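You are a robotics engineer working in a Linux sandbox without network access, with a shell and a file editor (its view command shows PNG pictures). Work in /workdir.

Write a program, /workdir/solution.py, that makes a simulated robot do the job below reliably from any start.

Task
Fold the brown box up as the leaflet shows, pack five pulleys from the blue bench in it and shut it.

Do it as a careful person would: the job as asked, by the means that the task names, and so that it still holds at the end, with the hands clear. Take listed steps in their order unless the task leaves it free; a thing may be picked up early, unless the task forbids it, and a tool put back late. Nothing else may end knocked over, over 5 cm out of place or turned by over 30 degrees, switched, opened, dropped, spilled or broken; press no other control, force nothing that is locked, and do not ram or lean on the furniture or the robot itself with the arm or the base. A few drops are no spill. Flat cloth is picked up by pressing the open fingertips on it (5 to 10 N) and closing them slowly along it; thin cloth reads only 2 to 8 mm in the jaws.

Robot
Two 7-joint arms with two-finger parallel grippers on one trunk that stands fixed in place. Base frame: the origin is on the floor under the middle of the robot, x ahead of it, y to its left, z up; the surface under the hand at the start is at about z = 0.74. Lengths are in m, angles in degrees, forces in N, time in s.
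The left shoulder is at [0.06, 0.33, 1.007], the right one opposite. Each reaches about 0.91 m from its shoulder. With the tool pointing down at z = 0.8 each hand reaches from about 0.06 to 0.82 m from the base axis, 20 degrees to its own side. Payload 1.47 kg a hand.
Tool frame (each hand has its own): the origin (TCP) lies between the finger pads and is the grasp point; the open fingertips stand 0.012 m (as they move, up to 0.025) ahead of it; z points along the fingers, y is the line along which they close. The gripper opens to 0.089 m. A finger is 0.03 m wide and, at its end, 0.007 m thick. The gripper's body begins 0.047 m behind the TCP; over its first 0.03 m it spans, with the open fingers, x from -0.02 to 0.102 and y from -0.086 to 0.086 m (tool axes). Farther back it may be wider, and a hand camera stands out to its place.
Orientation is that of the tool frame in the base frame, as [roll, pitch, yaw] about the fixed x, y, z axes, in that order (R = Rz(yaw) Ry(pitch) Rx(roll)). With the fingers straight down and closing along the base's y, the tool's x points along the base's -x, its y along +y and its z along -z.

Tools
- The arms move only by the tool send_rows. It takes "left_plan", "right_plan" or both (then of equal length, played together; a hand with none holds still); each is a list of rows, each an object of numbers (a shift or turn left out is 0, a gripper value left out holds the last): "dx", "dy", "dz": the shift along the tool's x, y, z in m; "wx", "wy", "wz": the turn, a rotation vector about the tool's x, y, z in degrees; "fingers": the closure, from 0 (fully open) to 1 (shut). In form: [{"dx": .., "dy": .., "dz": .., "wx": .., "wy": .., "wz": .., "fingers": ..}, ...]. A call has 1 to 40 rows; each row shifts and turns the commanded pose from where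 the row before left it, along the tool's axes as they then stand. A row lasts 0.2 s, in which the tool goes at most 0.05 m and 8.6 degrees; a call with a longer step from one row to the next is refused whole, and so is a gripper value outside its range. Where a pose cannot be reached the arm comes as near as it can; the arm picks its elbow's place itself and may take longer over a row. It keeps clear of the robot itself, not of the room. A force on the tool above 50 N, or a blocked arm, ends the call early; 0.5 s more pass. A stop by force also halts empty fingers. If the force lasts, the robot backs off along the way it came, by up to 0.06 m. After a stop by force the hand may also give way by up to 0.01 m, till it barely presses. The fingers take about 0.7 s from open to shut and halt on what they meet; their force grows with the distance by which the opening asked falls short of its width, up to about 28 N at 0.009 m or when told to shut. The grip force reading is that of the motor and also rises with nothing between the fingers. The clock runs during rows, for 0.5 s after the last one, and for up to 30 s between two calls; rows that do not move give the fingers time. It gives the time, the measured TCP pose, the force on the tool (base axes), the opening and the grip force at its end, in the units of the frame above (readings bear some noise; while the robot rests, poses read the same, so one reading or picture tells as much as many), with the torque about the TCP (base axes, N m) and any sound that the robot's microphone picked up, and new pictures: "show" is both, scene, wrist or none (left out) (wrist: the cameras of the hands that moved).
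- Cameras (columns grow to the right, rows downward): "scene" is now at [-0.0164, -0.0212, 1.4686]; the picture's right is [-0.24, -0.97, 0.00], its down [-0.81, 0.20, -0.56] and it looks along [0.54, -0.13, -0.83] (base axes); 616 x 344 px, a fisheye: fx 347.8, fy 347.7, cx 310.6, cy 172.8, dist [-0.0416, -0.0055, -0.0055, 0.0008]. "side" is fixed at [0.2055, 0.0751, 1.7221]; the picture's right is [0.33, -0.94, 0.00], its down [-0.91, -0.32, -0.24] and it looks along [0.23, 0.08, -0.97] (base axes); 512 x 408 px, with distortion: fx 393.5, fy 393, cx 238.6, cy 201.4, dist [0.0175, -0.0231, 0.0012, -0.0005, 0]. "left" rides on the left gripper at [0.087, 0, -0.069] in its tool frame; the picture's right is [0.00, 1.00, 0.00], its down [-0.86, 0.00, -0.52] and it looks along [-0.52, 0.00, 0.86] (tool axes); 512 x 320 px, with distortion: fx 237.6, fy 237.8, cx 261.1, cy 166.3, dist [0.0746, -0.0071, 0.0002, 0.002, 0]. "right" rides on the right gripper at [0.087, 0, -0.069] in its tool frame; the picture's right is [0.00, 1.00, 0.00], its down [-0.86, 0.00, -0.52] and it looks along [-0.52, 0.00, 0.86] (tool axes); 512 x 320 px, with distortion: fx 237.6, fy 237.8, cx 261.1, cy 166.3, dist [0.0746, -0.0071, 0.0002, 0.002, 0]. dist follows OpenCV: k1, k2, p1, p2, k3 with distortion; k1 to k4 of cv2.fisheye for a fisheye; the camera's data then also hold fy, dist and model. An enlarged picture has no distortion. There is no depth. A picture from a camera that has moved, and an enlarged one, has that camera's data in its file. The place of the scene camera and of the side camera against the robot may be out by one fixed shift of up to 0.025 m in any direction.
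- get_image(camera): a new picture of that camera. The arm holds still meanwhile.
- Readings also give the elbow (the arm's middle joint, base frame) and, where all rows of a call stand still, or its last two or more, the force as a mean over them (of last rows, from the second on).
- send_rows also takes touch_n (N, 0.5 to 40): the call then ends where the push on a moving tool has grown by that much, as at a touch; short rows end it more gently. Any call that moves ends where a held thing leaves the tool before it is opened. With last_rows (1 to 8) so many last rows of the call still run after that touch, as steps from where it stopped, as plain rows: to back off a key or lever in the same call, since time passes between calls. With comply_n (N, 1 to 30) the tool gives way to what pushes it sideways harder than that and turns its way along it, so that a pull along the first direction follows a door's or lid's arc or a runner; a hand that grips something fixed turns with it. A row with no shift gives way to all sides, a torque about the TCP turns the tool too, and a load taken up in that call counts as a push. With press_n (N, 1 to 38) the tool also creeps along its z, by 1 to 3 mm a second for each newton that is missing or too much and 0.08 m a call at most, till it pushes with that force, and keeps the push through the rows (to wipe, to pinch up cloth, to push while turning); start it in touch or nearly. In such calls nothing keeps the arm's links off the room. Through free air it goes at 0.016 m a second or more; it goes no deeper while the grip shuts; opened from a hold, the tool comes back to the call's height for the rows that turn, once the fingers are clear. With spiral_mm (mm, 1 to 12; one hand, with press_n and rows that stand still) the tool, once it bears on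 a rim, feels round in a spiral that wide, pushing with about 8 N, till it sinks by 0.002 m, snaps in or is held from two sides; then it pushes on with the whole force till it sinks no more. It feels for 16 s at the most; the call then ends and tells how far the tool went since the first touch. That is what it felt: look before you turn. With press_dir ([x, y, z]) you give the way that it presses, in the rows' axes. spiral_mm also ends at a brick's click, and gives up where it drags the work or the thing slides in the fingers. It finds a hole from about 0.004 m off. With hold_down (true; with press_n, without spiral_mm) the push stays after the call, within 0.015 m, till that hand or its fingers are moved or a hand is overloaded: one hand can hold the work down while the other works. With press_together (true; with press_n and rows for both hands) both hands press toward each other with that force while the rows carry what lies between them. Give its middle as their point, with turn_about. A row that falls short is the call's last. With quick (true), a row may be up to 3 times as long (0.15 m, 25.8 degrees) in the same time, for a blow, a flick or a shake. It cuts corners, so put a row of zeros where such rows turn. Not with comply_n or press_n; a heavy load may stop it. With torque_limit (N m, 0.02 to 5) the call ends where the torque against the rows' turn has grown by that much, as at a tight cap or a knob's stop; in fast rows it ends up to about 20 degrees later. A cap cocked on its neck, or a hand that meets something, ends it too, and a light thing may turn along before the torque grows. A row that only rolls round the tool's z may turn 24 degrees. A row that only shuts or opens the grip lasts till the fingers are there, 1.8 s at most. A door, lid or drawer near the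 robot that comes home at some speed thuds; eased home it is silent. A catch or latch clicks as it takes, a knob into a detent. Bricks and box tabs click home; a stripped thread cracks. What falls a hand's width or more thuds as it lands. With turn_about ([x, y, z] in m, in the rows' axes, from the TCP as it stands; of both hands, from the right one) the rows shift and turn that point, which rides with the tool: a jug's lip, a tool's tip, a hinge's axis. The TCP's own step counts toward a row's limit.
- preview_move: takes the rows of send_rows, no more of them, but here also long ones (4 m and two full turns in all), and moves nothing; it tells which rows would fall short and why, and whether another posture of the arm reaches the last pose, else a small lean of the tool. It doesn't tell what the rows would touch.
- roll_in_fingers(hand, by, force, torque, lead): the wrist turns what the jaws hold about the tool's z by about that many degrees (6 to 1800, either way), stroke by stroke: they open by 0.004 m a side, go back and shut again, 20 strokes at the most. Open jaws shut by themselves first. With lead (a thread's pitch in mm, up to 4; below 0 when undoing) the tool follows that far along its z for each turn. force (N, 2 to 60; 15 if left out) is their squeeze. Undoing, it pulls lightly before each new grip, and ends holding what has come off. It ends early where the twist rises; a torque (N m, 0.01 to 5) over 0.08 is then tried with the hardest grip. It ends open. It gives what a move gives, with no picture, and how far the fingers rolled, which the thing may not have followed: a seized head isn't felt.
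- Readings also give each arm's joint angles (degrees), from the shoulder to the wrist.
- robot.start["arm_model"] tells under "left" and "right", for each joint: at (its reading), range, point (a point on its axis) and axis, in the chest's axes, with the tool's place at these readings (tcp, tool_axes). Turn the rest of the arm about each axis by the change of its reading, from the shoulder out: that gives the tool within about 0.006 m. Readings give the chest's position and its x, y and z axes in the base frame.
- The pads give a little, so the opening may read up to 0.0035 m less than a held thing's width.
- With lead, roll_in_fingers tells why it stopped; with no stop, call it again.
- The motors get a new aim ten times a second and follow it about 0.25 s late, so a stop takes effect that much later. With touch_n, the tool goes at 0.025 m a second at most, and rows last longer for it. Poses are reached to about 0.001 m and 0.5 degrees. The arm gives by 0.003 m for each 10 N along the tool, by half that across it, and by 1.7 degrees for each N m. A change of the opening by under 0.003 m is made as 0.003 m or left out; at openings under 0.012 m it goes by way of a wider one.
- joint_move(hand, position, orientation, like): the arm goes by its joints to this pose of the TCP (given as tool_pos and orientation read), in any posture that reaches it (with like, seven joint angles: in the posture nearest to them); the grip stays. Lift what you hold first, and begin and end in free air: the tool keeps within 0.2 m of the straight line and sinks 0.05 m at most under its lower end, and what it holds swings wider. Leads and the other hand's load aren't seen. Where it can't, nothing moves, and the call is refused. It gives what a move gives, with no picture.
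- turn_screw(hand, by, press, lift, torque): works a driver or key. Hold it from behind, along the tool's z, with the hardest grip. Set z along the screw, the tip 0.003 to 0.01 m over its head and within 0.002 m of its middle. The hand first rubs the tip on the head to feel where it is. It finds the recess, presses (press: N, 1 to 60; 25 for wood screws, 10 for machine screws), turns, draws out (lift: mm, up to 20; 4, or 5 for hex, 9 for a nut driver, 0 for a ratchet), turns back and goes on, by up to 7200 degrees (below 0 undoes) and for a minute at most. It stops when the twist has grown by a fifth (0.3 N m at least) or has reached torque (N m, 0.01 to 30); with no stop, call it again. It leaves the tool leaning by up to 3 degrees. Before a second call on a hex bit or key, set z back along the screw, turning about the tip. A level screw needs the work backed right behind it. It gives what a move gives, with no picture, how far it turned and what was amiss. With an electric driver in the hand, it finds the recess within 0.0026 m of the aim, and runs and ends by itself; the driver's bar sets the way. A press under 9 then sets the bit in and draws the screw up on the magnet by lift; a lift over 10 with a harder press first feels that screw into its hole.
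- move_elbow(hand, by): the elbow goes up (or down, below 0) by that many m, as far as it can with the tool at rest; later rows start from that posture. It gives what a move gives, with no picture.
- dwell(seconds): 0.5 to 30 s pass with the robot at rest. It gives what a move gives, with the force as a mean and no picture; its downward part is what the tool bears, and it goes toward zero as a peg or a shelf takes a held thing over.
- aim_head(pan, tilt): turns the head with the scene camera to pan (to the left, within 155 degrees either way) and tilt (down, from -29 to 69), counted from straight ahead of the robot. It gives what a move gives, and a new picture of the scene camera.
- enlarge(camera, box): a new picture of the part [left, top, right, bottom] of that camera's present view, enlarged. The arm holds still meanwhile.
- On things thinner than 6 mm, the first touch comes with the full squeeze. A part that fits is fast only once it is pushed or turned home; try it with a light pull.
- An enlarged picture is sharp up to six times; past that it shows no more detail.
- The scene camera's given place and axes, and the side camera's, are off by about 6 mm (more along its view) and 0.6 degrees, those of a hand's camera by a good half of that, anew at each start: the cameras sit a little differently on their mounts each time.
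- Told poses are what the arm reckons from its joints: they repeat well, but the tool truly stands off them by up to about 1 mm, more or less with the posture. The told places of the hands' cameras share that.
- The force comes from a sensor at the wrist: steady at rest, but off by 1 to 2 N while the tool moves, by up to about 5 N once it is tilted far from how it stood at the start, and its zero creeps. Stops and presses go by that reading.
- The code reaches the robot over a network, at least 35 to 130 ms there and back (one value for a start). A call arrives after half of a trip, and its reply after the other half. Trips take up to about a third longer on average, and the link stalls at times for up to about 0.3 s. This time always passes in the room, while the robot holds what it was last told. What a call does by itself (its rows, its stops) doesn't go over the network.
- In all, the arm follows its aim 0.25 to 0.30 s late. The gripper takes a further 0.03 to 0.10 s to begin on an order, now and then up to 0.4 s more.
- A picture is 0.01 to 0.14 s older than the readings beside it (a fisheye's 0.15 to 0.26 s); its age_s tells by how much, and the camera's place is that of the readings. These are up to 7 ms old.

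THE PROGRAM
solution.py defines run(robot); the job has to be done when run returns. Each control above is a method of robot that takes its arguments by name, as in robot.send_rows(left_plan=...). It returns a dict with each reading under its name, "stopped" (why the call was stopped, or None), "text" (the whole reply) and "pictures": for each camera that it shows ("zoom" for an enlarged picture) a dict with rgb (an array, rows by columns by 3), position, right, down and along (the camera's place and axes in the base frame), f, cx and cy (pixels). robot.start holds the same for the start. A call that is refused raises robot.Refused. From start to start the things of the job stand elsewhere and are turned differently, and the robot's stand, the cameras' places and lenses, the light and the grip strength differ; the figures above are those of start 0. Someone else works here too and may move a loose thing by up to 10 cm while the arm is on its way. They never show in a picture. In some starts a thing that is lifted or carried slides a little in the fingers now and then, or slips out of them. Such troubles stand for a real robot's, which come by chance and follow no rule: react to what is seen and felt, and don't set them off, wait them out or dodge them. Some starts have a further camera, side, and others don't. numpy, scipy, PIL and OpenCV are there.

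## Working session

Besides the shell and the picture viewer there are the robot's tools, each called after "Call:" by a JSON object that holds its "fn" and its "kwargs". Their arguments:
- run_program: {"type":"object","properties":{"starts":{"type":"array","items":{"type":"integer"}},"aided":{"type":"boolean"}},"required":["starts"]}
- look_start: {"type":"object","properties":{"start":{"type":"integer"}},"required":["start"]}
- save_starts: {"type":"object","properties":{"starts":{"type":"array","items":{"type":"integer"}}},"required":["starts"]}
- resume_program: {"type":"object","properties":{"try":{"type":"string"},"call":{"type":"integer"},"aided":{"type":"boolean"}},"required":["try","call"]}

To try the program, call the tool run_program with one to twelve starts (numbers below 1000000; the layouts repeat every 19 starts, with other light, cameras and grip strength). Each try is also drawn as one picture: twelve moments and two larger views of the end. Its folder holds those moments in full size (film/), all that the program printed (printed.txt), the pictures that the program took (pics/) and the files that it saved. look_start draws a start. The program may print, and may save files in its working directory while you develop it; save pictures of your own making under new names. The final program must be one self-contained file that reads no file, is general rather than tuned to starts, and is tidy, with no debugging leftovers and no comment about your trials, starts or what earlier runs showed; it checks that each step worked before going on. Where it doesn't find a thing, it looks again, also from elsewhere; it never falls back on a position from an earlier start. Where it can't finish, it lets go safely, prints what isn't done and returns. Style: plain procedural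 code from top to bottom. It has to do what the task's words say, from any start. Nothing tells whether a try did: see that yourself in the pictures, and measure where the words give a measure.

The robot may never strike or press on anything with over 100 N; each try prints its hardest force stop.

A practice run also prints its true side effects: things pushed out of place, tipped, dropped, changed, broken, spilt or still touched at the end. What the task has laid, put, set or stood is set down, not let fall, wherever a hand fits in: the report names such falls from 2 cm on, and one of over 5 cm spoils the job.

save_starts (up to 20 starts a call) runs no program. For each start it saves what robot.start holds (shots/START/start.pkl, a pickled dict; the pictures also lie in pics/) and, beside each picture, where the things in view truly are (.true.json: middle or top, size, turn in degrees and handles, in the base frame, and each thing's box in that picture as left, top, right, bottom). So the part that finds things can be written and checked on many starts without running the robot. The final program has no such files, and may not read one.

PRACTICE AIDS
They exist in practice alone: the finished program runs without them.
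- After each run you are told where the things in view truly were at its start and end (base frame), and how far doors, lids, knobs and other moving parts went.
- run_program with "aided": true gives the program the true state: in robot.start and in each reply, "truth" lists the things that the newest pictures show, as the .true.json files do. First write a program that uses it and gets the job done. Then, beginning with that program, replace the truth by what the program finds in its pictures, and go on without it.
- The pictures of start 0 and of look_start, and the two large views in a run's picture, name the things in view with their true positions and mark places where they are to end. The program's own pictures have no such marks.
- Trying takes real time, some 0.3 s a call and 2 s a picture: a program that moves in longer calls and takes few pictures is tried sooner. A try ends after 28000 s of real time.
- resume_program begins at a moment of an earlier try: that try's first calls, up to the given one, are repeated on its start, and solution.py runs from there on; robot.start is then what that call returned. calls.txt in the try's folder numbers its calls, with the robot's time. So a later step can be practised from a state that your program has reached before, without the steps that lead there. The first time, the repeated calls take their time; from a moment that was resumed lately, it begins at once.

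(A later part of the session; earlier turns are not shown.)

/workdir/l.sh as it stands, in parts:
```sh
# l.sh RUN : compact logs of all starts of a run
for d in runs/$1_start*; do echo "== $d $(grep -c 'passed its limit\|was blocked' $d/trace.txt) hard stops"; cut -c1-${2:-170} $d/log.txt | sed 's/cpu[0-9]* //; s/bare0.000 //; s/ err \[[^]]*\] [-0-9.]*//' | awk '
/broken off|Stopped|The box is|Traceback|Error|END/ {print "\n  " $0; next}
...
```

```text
truly, at the start (base frame, m): brown box middle [0.577, 0.324, 0.741], turned -21.0 degrees; pulley middle [0.452, -0.003, 0.749], turned -64.0 degrees; brown box inside top [0.578, 0.326, 0.743], turned -21.0 degrees; pulley middle [0.551, -0.141, 0.749], turned 21.0 degrees; pulley middle [0.462, 0.094, 0.749], turned -57.0 degrees; pulley middle [0.423, -0.085, 0.749], turned -65.0 degrees; pulley middle [0.549, 0.026, 0.749], turned 17.0 degrees; brown box left front ear middle [0.425, 0.252, 0.741], turned to -0.0 degrees (shut 90.0, open 0.0); brown box wall top middle [0.523, 0.186, 0.741], turned to -0.0 degrees (shut 90.0, open 0.0); brown box inner wall middle [0.513, 0.161, 0.741], turned to 0.0 degrees (shut 90.0, open 0.0); brown box front wall middle [0.533, 0.212, 0.741], turned to -0.0 degrees (shut 90.0, open 0.0); brown box left side middle [0.469, 0.366, 0.741], turned to 0.0 degrees (shut 90.0, open 0.0); brown box right front ear middle [0.64, 0.168, 0.741], turned to -0.0 degrees (shut 90.0, open 0.0); brown box left back ear middle [0.513, 0.478, 0.741], turned to 0.0 degrees (shut 90.0, open 0.0); brown box right side middle [0.685, 0.282, 0.741], turned to 0.0 degrees (shut 90.0, open 0.0); brown box back wall middle [0.621, 0.437, 0.741], turned to -0.0 degrees (shut 90.0, open 0.0)
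truly, at the end (base frame, m): brown box middle [0.502, 0.122, 0.741], turned 1.0 degrees; pulley middle [0.452, 0.167, 0.752], turned -95.0 degrees; brown box inside top [0.502, 0.123, 0.743], turned 1.0 degrees; pulley middle [0.551, 0.085, 0.752], turned 17.0 degrees; pulley middle [0.454, 0.084, 0.752], turned -62.0 degrees; pulley middle [0.5, 0.128, 0.752], turned -44.0 degrees; pulley middle [0.548, 0.17, 0.752], turned 62.0 degrees; brown box wall top middle [0.503, 0.028, 0.789], turned to 94.0 degrees (shut 90.0, open 0.0); brown box right front ear middle [0.565, 0.029, 0.766], turned to 89.6 degrees (shut 90.0, open 0.0); brown box front wall middle [0.503, 0.025, 0.766], turned to 89.4 degrees (shut 90.0, open 0.0); brown box lid flap middle [0.503, 0.037, 0.767], turned to 86.3 degrees (shut 90.0, open 0.0); brown box inner wall middle [0.503, 0.032, 0.765], turned to 85.1 degrees (shut 90.0, open 0.0); brown box right back ear middle [0.565, 0.216, 0.766], turned to 89.4 degrees (shut 90.0, open 0.0); brown box back wall middle [0.5, 0.219, 0.766], turned to 87.4 degrees (shut 90.0, open 0.0); brown box left front ear middle [0.441, 0.028, 0.765], turned to 89.6 degrees (shut 90.0, open 0.0); brown box left back ear middle [0.436, 0.214, 0.765], turned to 89.5 degrees (shut 90.0, open 0.0)
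truly, parts that move: brown box left front ear turns from 90 (shut) to 0 (open) degrees: -0 at the start, -32 to 153.1 on the way, 89.6 at the end; brown box wall top turns from 90 (shut) to 0 (open) degrees: -0 at the start, -0 to 97.2 on the way, 94 at the end; brown box inner wall turns from 90 (shut) to 0 (open) degrees: 0 at the start, 0 to 108.5 on the way, 85.1 at the end; brown box front wall turns from 90 (shut) to 0 (open) degrees: -0 at the start, -0.4 to 90.6 on the way, 89.4 at the end; brown box left side turns from 90 (shut) to 0 (open) degrees: 0 at the start, 0 to 147.7 on the way, 90.6 at the end; brown box right front ear turns from 90 (shut) to 0 (open) degrees: -0 at the start, -19.4 to 152.3 on the way, 89.6 at the end; brown box left back ear turns from 90 (shut) to 0 (open) degrees: 0 at the start, -32 to 153.5 on the way, 89.5 at the end; brown box right side turns from 90 (shut) to 0 (open) degrees: 0 at the start, -0.1 to 143.2 on the way, 89.7 at the end
The box is folded, packed and shut.
DONE

start 94: the program ran to its end; ended at 949 s after 510 calls; force stops 0; side effects: none; picture: runs/071_start94/film.png
truly, at the start (base frame, m): brown box middle [0.593, 0.267, 0.741], turned 22.0 degrees; pulley middle [0.455, -0.042, 0.749], turned 13.0 degrees; brown box inside top [0.593, 0.269, 0.743], turned 22.0 degrees; pulley middle [0.549, -0.019, 0.749], turned -35.0 degrees; pulley middle [0.474, -0.149, 0.749], turned -44.0 degrees; pulley middle [0.633, -0.019, 0.749], turned -7.0 degrees; pulley middle [0.47, 0.067, 0.749], turned -88.0 degrees; brown box left back ear middle [0.441, 0.336, 0.741], turned to 0.0 degrees (shut 90.0, open 0.0); brown box left side middle [0.486, 0.224, 0.741], turned to 0.0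 degrees (shut 90.0, open 0.0); brown box back wall middle [0.548, 0.379, 0.741], turned to -0.0 degrees (shut 90.0, open 0.0); brown box left lid wing middle [0.406, 0.45, 0.741], turned to 0.0 degrees (shut 90.0, open 0.0); brown box lid middle [0.506, 0.486, 0.741], turned to 0.0 degrees (shut 90.0, open 0.0); brown box left front ear middle [0.531, 0.11, 0.741], turned to -0.0 degrees (shut 90.0, open 0.0); brown box right back ear middle [0.656, 0.421, 0.741], turned to 0.0 degrees (shut 90.0, open 0.0); brown box front wall middle [0.638, 0.155, 0.741], turned to -0.0 degrees (shut 90.0, open 0.0); brown box right side middle [0.701, 0.31, 0.741], turned to 0.0 degrees (shut 90.0, open 0.0)
truly, at the end (base frame, m): brown box middle [0.503, 0.12, 0.741], turned 1.0 degrees; pulley middle [0.502, 0.125, 0.752], turned -27.0 degrees; brown box inside top [0.503, 0.122, 0.743], turned 1.0 degrees; pulley middle [0.455, 0.164, 0.752], turned -7.0 degrees; pulley middle [0.553, 0.084, 0.752], turned -94.0 degrees; pulley middle [0.456, 0.082, 0.752], turned 15.0 degrees; pulley middle [0.55, 0.168, 0.752], turned -43.0 degrees; brown box wall top middle [0.505, 0.027, 0.789], turned to 90.8 degrees (shut 90.0, open 0.0); brown box right front ear middle [0.567, 0.028, 0.766], turned to 89.6 degrees (shut 90.0, open 0.0); brown box front wall middle [0.505, 0.024, 0.766], turned to 89.4 degrees (shut 90.0, open 0.0); brown box lid flap middle [0.505, 0.035, 0.768], turned to 86.4 degrees (shut 90.0, open 0.0); brown box inner wall middle [0.505, 0.031, 0.766], turned to 88.4 degrees (shut 90.0, open 0.0); brown box right back ear middle [0.566, 0.215, 0.766], turned to 89.4 degrees (shut 90.0, open 0.0); brown box back wall middle [0.501, 0.218, 0.766], turned to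 87.4 degrees (shut 90.0, open 0.0); brown box left front ear middle [0.443, 0.026, 0.765], turned to 89.6 degrees (shut 90.0, open 0.0); brown box left back ear middle [0.437, 0.213, 0.765], turned to 89.4 degrees (shut 90.0, open 0.0)
truly, parts that move: brown box left back ear turns from 90 (shut) to 0 (open) degrees: 0 at the start, -27.9 to 154.6 on the way, 89.4 at the end; brown box left side turns from 90 (shut) to 0 (open) degrees: 0 at the start, 0 to 146.6 on the way, 90.3 at the end; brown box back wall turns from 90 (shut) to 0 (open) degrees: -0 at the start, -0 to 90.5 on the way, 87.4 at the end; brown box left lid wing turns from 90 (shut) to 0 (open) degrees: 0 at the start, 0 to 160.3 on the way, 94.6 at the end; brown box lid turns from 90 (shut) to 0 (open) degrees: 0 at the start, -3.4 to 85.7 on the way, 85.7 at the end; brown box left front ear turns from 90 (shut) to 0 (open) degrees: -0 at the start, -27.9 to 164.9 on the way, 89.6 at the end; brown box right back ear turns from 90 (shut) to 0 (open) degrees: 0 at the start, -27.2 to 151.8 on the way, 89.4 at the end; brown box front wall turns from 90 (shut) to 0 (open) degrees: -0 at the start, -1.1 to 90.6 on the way, 89.4 at the end
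The box is folded, packed and shut.
DONE

start 97: the program ran to its end; ended at 889 s after 476 calls; force stops 0; side effects: none; picture: runs/071_start97/film.png
truly, at the start (base frame, m): brown box middle [0.5, 0.101, 0.742], turned 27.0 degrees; pulley middle [0.379, -0.123, 0.749], turned -23.0 degrees; brown box inside top [0.499, 0.102, 0.743], turned 27.0 degrees; pulley middle [0.417, -0.206, 0.749], turned 17.0 degrees; pulley middle [0.293, -0.195, 0.749], turned -74.0 degrees; pulley middle [0.319, -0.034, 0.749], turned -79.0 degrees; pulley middle [0.505, -0.21, 0.749], turned -13.0 degrees; brown box back wall middle [0.446, 0.209, 0.741], turned to 0.0 degrees (shut 90.0, open 0.0); brown box left back ear middle [0.343, 0.156, 0.741], turned to 0.0 degrees (shut 90.0, open 0.0); brown box left side middle [0.396, 0.049, 0.742], turned to -0.0 degrees (shut 90.0, open 0.0); brown box right back ear middle [0.549, 0.26, 0.741], turned to 0.0 degrees (shut 90.0, open 0.0); brown box right side middle [0.603, 0.152, 0.742], turned to 0.0 degrees (shut 90.0, open 0.0); brown box lid middle [0.394, 0.312, 0.741], turned to 0.0 degrees (shut 90.0, open 0.0); brown box left lid wing middle [0.298, 0.268, 0.741], turned to 0.0 degrees (shut 90.0, open 0.0); brown box front wall middle [0.554, -0.007, 0.742], turned to -0.0 degrees (shut 90.0, open 0.0); brown box left front ear middle [0.451, -0.061, 0.742], turned to -0.0 degrees (shut 90.0, open 0.0)
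truly, at the end (base frame, m): brown box middle [0.344, 0.12, 0.741], turned 0.0 degrees; pulley middle [0.344, 0.126, 0.752], turned -75.0 degrees; brown box inside top [0.344, 0.122, 0.743], turned 0.0 degrees; pulley middle [0.393, 0.166, 0.752], turned -4.0 degrees; pulley middle [0.296, 0.167, 0.752], turned -75.0 degrees; pulley middle [0.391, 0.083, 0.752], turned 16.0 degrees; pulley middle [0.296, 0.083, 0.752], turned -14.0 degrees; brown box wall top middle [0.344, 0.026, 0.789], turned to 94.1 degrees (shut 90.0, open 0.0); brown box right front ear middle [0.406, 0.026, 0.766], turned to 89.6 degrees (shut 90.0, open 0.0); brown box front wall middle [0.344, 0.023, 0.766], turned to 89.4 degrees (shut 90.0, open 0.0); brown box lid flap middle [0.344, 0.035, 0.768], turned to 86.6 degrees (shut 90.0, open 0.0); brown box inner wall middle [0.344, 0.03, 0.765], turned to 85.0 degrees (shut 90.0, open 0.0); brown box back wall middle [0.345, 0.218, 0.766], turned to 87.4 degrees (shut 90.0, open 0.0); brown box left front ear middle [0.281, 0.027, 0.766], turned to 89.6 degrees (shut 90.0, open 0.0); brown box left back ear middle [0.281, 0.214, 0.765], turned to 89.4 degrees (shut 90.0, open 0.0); brown box lid middle [0.344, 0.127, 0.789], turned to 93.0 degrees (shut 90.0, open 0.0)
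truly, parts that move: brown box back wall turns from 90 (shut) to 0 (open) degrees: 0 at the start, 0 to 90.5 on the way, 87.4 at the end; brown box left back ear turns from 90 (shut) to 0 (open) degrees: 0 at the start, -38.2 to 150.2 on the way, 89.4 at the end; brown box left side turns from 90 (shut) to 0 (open) degrees: -0 at the start, -0 to 149.2 on the way, 90 at the end; brown box right back ear turns from 90 (shut) to 0 (open) degrees: 0 at the start, -27.9 to 151 on the way, 89.4 at the end; brown box right side turns from 90 (shut) to 0 (open) degrees: 0 at the start, -0.1 to 146.7 on the way, 89.7 at the end; brown box lid turns from 90 (shut) to 0 (open) degrees: 0 at the start, -2.1 to 93 on the way, 93 at the end; brown box left lid wing turns from 90 (shut) to 0 (open) degrees: 0 at the start, 0 to 160.5 on the way, 94.6 at the end; brown box front wall turns from 90 (shut) to 0 (open) degrees: -0 at the start, -0.9 to 90.6 on the way, 89.4 at the end
The box is folded, packed and shut.
DONE
```

```bash
cd /workdir; for s in 84 85 86 87 88 89 90 91 92 93 94 97; do echo "== $s: $(cut -d' ' -f1 runs/071_start$s/log.txt | uniq -c | awk '$1>1{printf "%s x%s ",$2,$1}') $(grep fold_front_ear runs/071_start$s/log.txt | sed 's/.*\] [-0-9.]* //' | tr '\n' '|') $(grep shut_lid runs/071_start$s/log.txt | tail -1| sed 's/.*\] [-0-9.]* //')"; done; grep -A26 "^fold_back_ear(-1" runs/071_start89/trace.txt | cut -c1-150; ls runs/071_start94/pics | tail -7
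```

```text
== 84: make_ready x2  ns=84 fs=82 ffe=85|ns=88 nfe=85 fs=83| bw=86 lid=92 fl=86
== 85: make_ready x2  ns=83 fs=84 ffe=88|ns=86 nfe=87 fs=85| bw=87 lid=92 fl=86
== 86: make_ready x2  ns=85 fs=82 ffe=85|ns=88 nfe=86 fs=83| bw=87 lid=91 fl=86
== 87: make_ready x2  ns=82 fs=82 ffe=85|ns=85 nfe=89 fs=83| bw=88 lid=90 fl=86
== 88:  ns=87 fs=83 ffe=83|ns=89 nfe=91 fs=83| bw=87 lid=91 fl=86
== 89: make_ready x2  ns=84 fs=85 ffe=84|ns=87 nfe=91 fs=85| bw=87 lid=92 fl=86
== 90: make_ready x2  ns=81 fs=83 ffe=83|ns=85 nfe=93 fs=83| bw=87 lid=91 fl=86
== 91: make_ready x2  ns=82 fs=81 ffe=82|ns=86 nfe=91 fs=81| bw=88 lid=90 fl=86
== 92: make_ready x2  ns=83 fs=81 ffe=83|ns=88 nfe=89 fs=83| bw=87 lid=91 fl=86
== 93: make_ready x2  ns=84 fs=85 ffe=88|ns=87 nfe=84 fs=85| bw=88 lid=91 fl=86
== 94: make_ready x2  ns=84 fs=86 ffe=85|ns=87 nfe=89 fs=86| bw=88 lid=90 fl=86
== 97: make_ready x2  ns=83 fs=80 ffe=86|ns=87 nfe=85 fs=82| bw=86 lid=92 fl=86
fold_back_ear(-1,) cpu1 bare0.000 t290 box [502. 185.] -0.1 ns=84 nbe=89 fs=80
pulleys 5 [[0.474, -0.21], [0.52, -0.105], [0.57, -0.184], [0.66, -0.136], [0.414, -0.128]] []
294.1 pin:591<fold_front_ear:888 l [ -0.7 122.2  81. ] F[0.2 0.3 0.9] g0 r [  64.2 -206.1  241.2] F[-0.2  0.1  0.6] g0 
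bare 0.0
297.7 pin:594<fold_front_ear:888 l [  0.5 122.8  10.8] F[-0.3 -0.   0.4] g0 r [  64.1 -206.2  241.2] F[0.1 0.3 0.5] g0 
299.5 press:232<pin:595 l [  1.3 123.    7.6] F[-11.7  -1.4  30.8] g0 r [  63.5 -206.4  241.8] F[0.1 0.4 0.5] g0 
300.3 pin:597<fold_front_ear:888 l [  1.2 123.    7.7] F[ 0.3 -0.3 21.9] g0 r [  63.9 -206.4  241.6] F[0.1 0.3 0.4] g0 
301.3 press:232<pin:599 l [  1.2 122.9   7.6] F[-3.5 -0.7 31. ] g0 r [  63.6 -206.3  241.7] F[0.2 0.3 0.4] g0 
305.0 fold_ear:864<fold_front_ear:889 l [  1.2 123.    7.6] F[-3.8 -0.8 31.1] g0 r [ 137.9 -127.8   80. ] F[0.2 0.2 0.7] g0 
308.4 fold_ear:864<fold_front_ear:889 l [  1.2 123.    7.6] F[-3.4 -0.8 31. ] g0 r [ 138.3 -127.2   10.3] F[-0.   0.2  0.6] g0 
315.5 fold_ear:865<fold_front_ear:889 l [  1.5 125.1   7.7] F[-3.2  2.3 31.2] g0 r [ 63.4 -66.4  11.3] F[-1.5 -0.7  1. ] g0 
319.2 hold:227<fold_ear:867 l [  1.5 125.1   7.7] F[-3.2  2.1 30.7] g0 r [ 63.5 -66.4  11.2] F[-1.5  0.7  0.8] g0 
321.4 fold_ear:869<fold_front_ear:889 l [  1.5 125.1   7.7] F[-2.6  2.  30.8] g0 r [  53.4 -123.    81. ] F[0.1 0.2 0.6] g0 
322.6 stand_side:877<fold_front_ear:890 l [  1.5 125.1   7.7] F[-2.2  1.6 30.3] g0 r [132.3 -49.5  86.4] F[0.4 0.2 1. ] g0 
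325.2 stand_side:877<fold_front_ear:890 l [  1.5 125.1   7.7] F[-2.6  2.1 30.4] g0 r [131.7 -50.3  35.3] F[-0.1  0.4  0.7] g0 
326.4 stand_side:878<fold_front_ear:890 l [  1.5 125.1   7.7] F[-2.7  2.2 30. ] g0 r [ 98.1 -50.   36. ] F[-0.1  0.4  0.5] g0 
327.6 stand_side:879<fold_front_ear:890 l [  1.5 125.1   7.7] F[-2.3  2.  30.1] g0 r [110.8 -49.7  86.1] F[0.3 0.5 0.5] g0 
329.1 unpin:241<watch:555 l [  1.2 125.3   8. ] F[-4.1  2.2 13. ] g0 r [111.3 -49.6  85.9] F[-0.2  0.3  0.4] g0 
332.8 watch:557<locate:570 l [ 60.6 222.8 247.4] F[-0.4  0.2 -0.5] g0 r [  63.2 -199.   256.7] F[0.1 0.2 0.2] g0 
fold_front_ear(1,) cpu2 bare0.000 t333 box [493. 187.] -3.9 ns=84 fs=85 ffe=84
pulleys 5 [[0.474, -0.21], [0.57, -0.184], [0.52, -0.104], [0.66, -0.136], [0.414, -0.128]] []
338.1 pin:591<fold_front_ear:888 l [  0.4 122.7  79.5] F[ 0.  -0.5  0.7] g0 r [  85.5 -195.3  256.7] F[-0.1 -0.   0.2] g0 
bare 0.0
341.5 pin:594<fold_front_ear:888 l [  0.6 122.8  10.5] F[-0.1 -0.2  0.3] g0 r [  85.4 -195.3  256.8] F[-0.2  0.3  0.3] g0 
343.3 press:232<pin:595 l [  1.9 122.8   7.6] F[-10.2  -1.3  30.9] g0 r [  84.5 -195.9  257.1] F[-0.   0.2  0.4] g0 
344.1 pin:597<fold_front_ear:888 l [  1.9 122.8   7.7] F[-0.8 -0.6 26.1] g0 r [  84.7 -195.8  256.9] F[-0.   0.2  0.3] g0 
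345.1 press:232<pin:599 l [  1.9 122.9   7.5] F[-2.7 -0.6 31. ] g0 r [  84.6 -195.9  257. ] F[-0.1  0.3  0.3] g0 
524_scene.png
546_scene.json
546_scene.png
547_left.json
547_left.png
548_right.json
548_right.png
```

View /workdir/runs/071_start94/film.png

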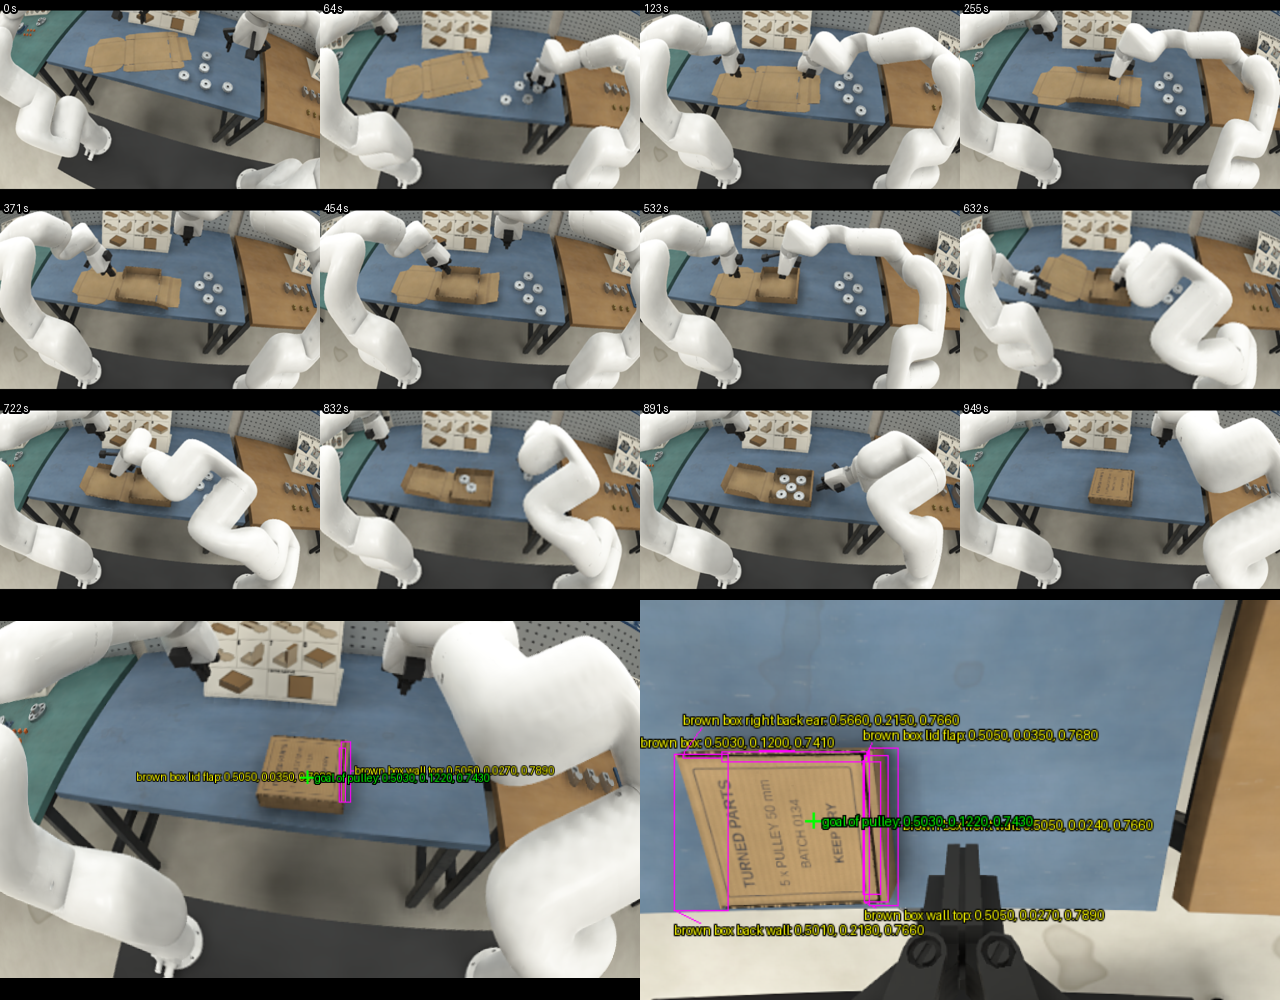

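```bash
cd /workdir && wc -l dev/*.py && cat dev/core.py
```

```text
  286 dev/core.py
   73 dev/dbg.py
   25 dev/e1.py
   22 dev/e2.py
   14 dev/e3.py
   38 dev/kin.py
  128 dev/lib0.py
    7 dev/m1.py
   18 dev/m2.py
    5 dev/m3.py
  116 dev/main.py
  490 dev/steps.py
  298 dev/vision.py
 1520 total
"""Folds the brown box in the leaflet's order, packs the five pulleys in it and shuts it.

The card springs back to about 0.6 of a fold, so each crease is first started and then folded far past square.
After each step a model of the blank is fitted to the cameras' pictures, and a step that did not work is done again.
"""
import itertools
import math
from contextlib import suppress
from types import SimpleNamespace

import cv2
import numpy as np
from scipy.optimize import least_squares
from scipy.spatial import cKDTree
from scipy.spatial.transform import Rotation

# The blank in its own frame: u away from the robot, v toward the lid, z up from the bench.
BENCH_Z = 0.74
CARD = 0.003
SIDE_HINGE, SIDE_WIDTH = 0.0915, 0.049
FRONT_EAR_HINGE, BACK_EAR_HINGE = -0.0928, 0.0935
WALL_HINGE, WALL_HEIGHT, WALL_TOP, INNER_WALL = 0.0965, 0.048, 0.007, 0.047
LID_LENGTH, FLAP_LENGTH = 0.183, 0.040
WING_HINGE, WING_WIDTH = 0.087, 0.040
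LID_END = WALL_HINGE + WALL_HEIGHT + LID_LENGTH
PULLEY_COUNT, PULLEY_RADIUS, PULLEY_HEIGHT = 5, 0.025, 0.018

# Where the work is done: the blank's overhang at the bench's edge, and the box's y before and after the front wall.
OVERHANG, BLANK_Y, BOX_Y = 0.019, 0.18, 0.11

# The gripper in its tool frame.
OPEN, SHUT = 0.0, 1.0
SHUT_TIP, OPEN_TIP = 0.0243, 0.0115
FINGER_HALF_WIDTH, FINGER_THICKNESS, HALF_GAP = 0.015, 0.0065, 0.0445
TIP = np.array([0, 0, SHUT_TIP])

U, V, Z = np.eye(3)
HANDS = ("left", "right")
CAMERAS = ("scene", *HANDS)
S = SimpleNamespace()  # The robot, its last readings and what is known of the box; see begin().


class Failed(Exception):
    """A step that could not be finished."""


class OutOfReach(Failed):
    """A move that fell short."""


def sin(degrees):
    return math.sin(math.radians(degrees))


def cos(degrees):
    return math.cos(math.radians(degrees))


def turn(axis, degrees):
    return Rotation.from_rotvec(np.asarray(axis, float) * math.radians(degrees)).as_matrix()


def angle_between(a, b):
    return math.degrees(Rotation.from_matrix(a.T @ b).magnitude())


# ---------------------------------------------------------------- readings and frames

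def note(reply):
    S.now.update(reply)
    S.clicks += reply["text"].count("click")
    return reply


def pose(hand):
    return (np.array(S.now[hand + "_tool_pos"]),
            Rotation.from_euler("xyz", S.now[hand + "_orientation"], degrees=True).as_matrix())


def force(hand):
    """The force on the tool in the box's axes."""
    return S.axes.T @ np.array(S.now[hand + "_wrist_force"])


def resync(hand):
    """Takes the commanded pose from the readings, less what the arm gives under its load."""
    position, axes = pose(hand)
    load = axes.T @ np.array(S.now[hand + "_wrist_force"])
    S.aim[hand] = (position - axes @ (np.array([0.00015, 0.00015, 0.0003]) * load), axes)


def set_box(x, y, yaw):
    S.origin, S.yaw, S.axes = np.array([x, y, BENCH_Z]), yaw, turn(Z, yaw)


def box_place():
    return np.array([*S.origin[:2], S.yaw])


def lid_frame(slope):
    """Takes the blank's frame along with the raised lid, so that the lid lies flat in it."""
    hinge = np.array([0, WALL_HINGE, CARD / 2])
    fixed = to_world(hinge)
    S.axes = S.axes @ turn(U, slope)
    S.origin = fixed - S.axes @ hinge


def to_world(point):
    return S.origin + S.axes @ np.asarray(point, float)


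def grip_axes(yaw, lean_u=0, lean_v=0):
    """Fingers down, the camera turned from the robot's side by yaw, the wrist leaning toward +u and +v."""
    return turn(V, lean_u) @ turn(U, -lean_v) @ turn(Z, yaw) @ np.diag([-1.0, 1.0, -1.0])


def at(point, axes, fingers=None, part=TIP):
    """The waypoint that puts a part of the gripper at a point, both given in the box's frame."""
    return to_world(np.asarray(point, float) - axes @ part), S.axes @ axes, fingers


def above(spot, height, axes, fingers=None):
    """The waypoint that puts the grasp point over a spot of the bench, both given in the base frame."""
    return np.array([spot[0], spot[1], BENCH_Z + height]), axes, fingers


def closure(gap):
    return 1 - gap / (2 * HALF_GAP)


def where(hand, part=TIP):
    position, axes = pose(hand)
    return S.axes.T @ (position + axes @ part - S.origin)


def lowest_part(axes):
    """The point of the shut fingertips that meets a level surface first."""
    down = axes.T @ -Z
    corner = np.array([FINGER_HALF_WIDTH - 0.002, FINGER_THICKNESS, 0])
    return TIP + corner * np.sign(np.round(down, 2))


def touching(point, normal, axes, depth=0.0):
    """The waypoint at which the shut fingertips press, by a depth, on a surface at a point."""
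    corners = np.array([[x, sense * y, z] for x in (-0.013, 0.013) for sense in (-1, 1) for y, z in ((FINGER_THICKNESS, 0), (0.012, -0.007))])
    return at(point + (max(-corners @ (axes.T @ normal)) - depth) * normal, axes, SHUT)


# ---------------------------------------------------------------- moving

def rows_through(start, waypoints, counts):
    position, axes = start
    rows = []
    for (goal, goal_axes, fingers), count in zip(waypoints, counts):
        spin = Rotation.from_matrix(axes.T @ goal_axes).as_rotvec() / count
        for _ in range(count):
            values = [*(axes.T @ (goal - position) / count), *np.degrees(spin)]
            rows.append(dict(zip(("dx", "dy", "dz", "wx", "wy", "wz"), map(float, values))))
            if fingers is not None:
                rows[-1]["fingers"] = float(fingers)
            axes = axes @ Rotation.from_rotvec(spin).as_matrix()
        position = goal
    return rows


def move_hands(plans, step=0.045, **options):
    """Moves one hand or both through equally many waypoints; tells whether a touch ended the move."""
    counts = None
    for hand, waypoints in plans.items():
        poses = [S.aim[hand]] + list(waypoints)
        needed = [max(1, math.ceil(max(np.linalg.norm(b[0] - a[0]) / step, angle_between(a[1], b[1]) / 8) - 1e-6))
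                  for a, b in zip(poses, poses[1:])]
        counts = needed if counts is None else np.maximum(counts, needed)
    rows = {hand: rows_through(S.aim[hand], waypoints, counts) for hand, waypoints in plans.items()}
    for first in range(0, sum(counts), 40):
        reply = note(S.robot.send_rows(**{hand + "_plan": r[first:first + 40] for hand, r in rows.items()}, **options))
        short = [line for line in reply["text"].split("\n") if "out of reach" in line]
        if short or reply["stopped"]:
            for hand in plans:
                resync(hand)
            if reply["stopped"] and "touch_n" not in options:
                raise Failed(reply["stopped"])
            if short:
                raise OutOfReach(short[0])
            return True
    for hand, waypoints in plans.items():
        S.aim[hand] = waypoints[-1][:2]
    return False


def move(hand, waypoints, **options):
    return move_hands({hand: waypoints}, **options)


def moved(hand, offset, fingers=None):
    """The waypoint at an offset, in the box's axes, from where the hand is told to be."""
    position, axes = S.aim[hand]
    return position + S.axes @ np.asarray(offset, float), axes, fingers


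def feel_to(hand, waypoint):
    """Goes slowly to a waypoint that should lie in free air."""
    if move(hand, [waypoint], touch_n=7):
        raise Failed("the fingers met something on their way")


def approach(hand, waypoint, height=0.07):
    """Comes down on a waypoint from above, taking the commanded pose afresh from the readings on the way."""
    move(hand, [(waypoint[0] + height * Z, *waypoint[1:])])
    S.aim[hand] = pose(hand)
    feel_to(hand, waypoint)


def lift_hand(hand, height=0.08):
    move(hand, [moved(hand, height * Z)])
    S.aim[hand] = pose(hand)


def swing(hand, pivot, axis, angle, **options):
    """Carries the hand round an axis through a pivot, both given in the box's frame."""
    (position, axes), pivot = S.aim[hand], to_world(pivot)
    turns = [turn(S.axes @ axis, a) for a in np.linspace(0, angle, math.ceil(abs(angle) / 6) + 1)[1:]]
    move(hand, [(pivot + rotation @ (position - pivot), rotation @ axes, None) for rotation in turns], step=0.03, **options)


def hold(seconds):
    note(S.robot.dwell(seconds=seconds))


def press(hand, newtons, rows=6, **options):
    down = S.aim[hand][1].T @ -Z
    reply = note(S.robot.send_rows(**{hand + "_plan": [{}] * rows}, press_n=newtons, press_dir=down.tolist(), **options))
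    resync(hand)
    if reply["stopped"]:
        raise Failed(reply["stopped"])


def unpin(hand):
    """Eases a pressing hand off the way it took up its load, so that the card stays where it is."""
    if hand in S.pins:
        move(hand, [moved(hand, S.pins.pop(hand))], step=0.004)


def forward_kinematics(hand, angles):
    arm = S.arms[hand]
    rotation, shift = np.eye(3), np.zeros(3)
    for angle, zero, point, axis in zip(angles, arm["at"], np.array(arm["point"]), arm["axis"]):
        joint = turn(axis, angle - zero)
        shift = shift + rotation @ (point - joint @ point)
        rotation = rotation @ joint
    return S.chest + shift + rotation @ arm["tcp"], rotation @ np.array(arm["tool_axes"]).T


def posture(hand, position, axes):
    """Joint angles for a pose, with the elbow straight up and the wrist least twisted."""
    def error(free):
        reached, reached_axes = forward_kinematics(hand, np.insert(free, 2, 0))
        return np.r_[reached - position, 0.3 * Rotation.from_matrix(reached_axes @ axes.T).as_rotvec()]

    reach = position - S.chest - S.arms[hand]["point"][0]
    azimuth = math.degrees(math.atan2(reach[1], reach[0])) * (1 if hand == "right" else -1)
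    limits = np.delete(S.arms[hand]["range"], 2, axis=0).T
    fits = [least_squares(error, [azimuth, 0, 110, 0, 70, roll], bounds=limits, max_nfev=30) for roll in (-110, 0, 110)]
    best = min(fits, key=lambda fit: 1e6 * fit.cost + abs(fit.x[3]) / 100)
    return np.insert(best.x, 2, 0)


def travel(hand, waypoint):
    """Goes by the joints to a pose in free air, which also brings the elbow back to its place."""
    position, axes, _ = waypoint
    reply = note(S.robot.joint_move(hand=hand, position=position.tolist(),
                                    orientation=Rotation.from_matrix(axes).as_euler("xyz", degrees=True).tolist(),
                                    like=posture(hand, position, axes).tolist()))
    S.aim[hand] = pose(hand)
    if reply["stopped"]:
        raise Failed(reply["stopped"])


def begin(robot):
    S.robot, S.now = robot, dict(robot.start)
    S.arms, S.chest = robot.start["arm_model"], np.array(robot.start["chest position"])
    S.aim = {hand: pose(hand) for hand in HANDS}
    S.mounts = {camera: np.zeros(6) for camera in CAMERAS}
    S.bench_warmth, S.folds, S.pins, S.clicks = {}, {}, {}, 0
    S.edge, S.goal, S.views = 0.0, None, []
    set_box(0.45, BLANK_Y, 0)
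```

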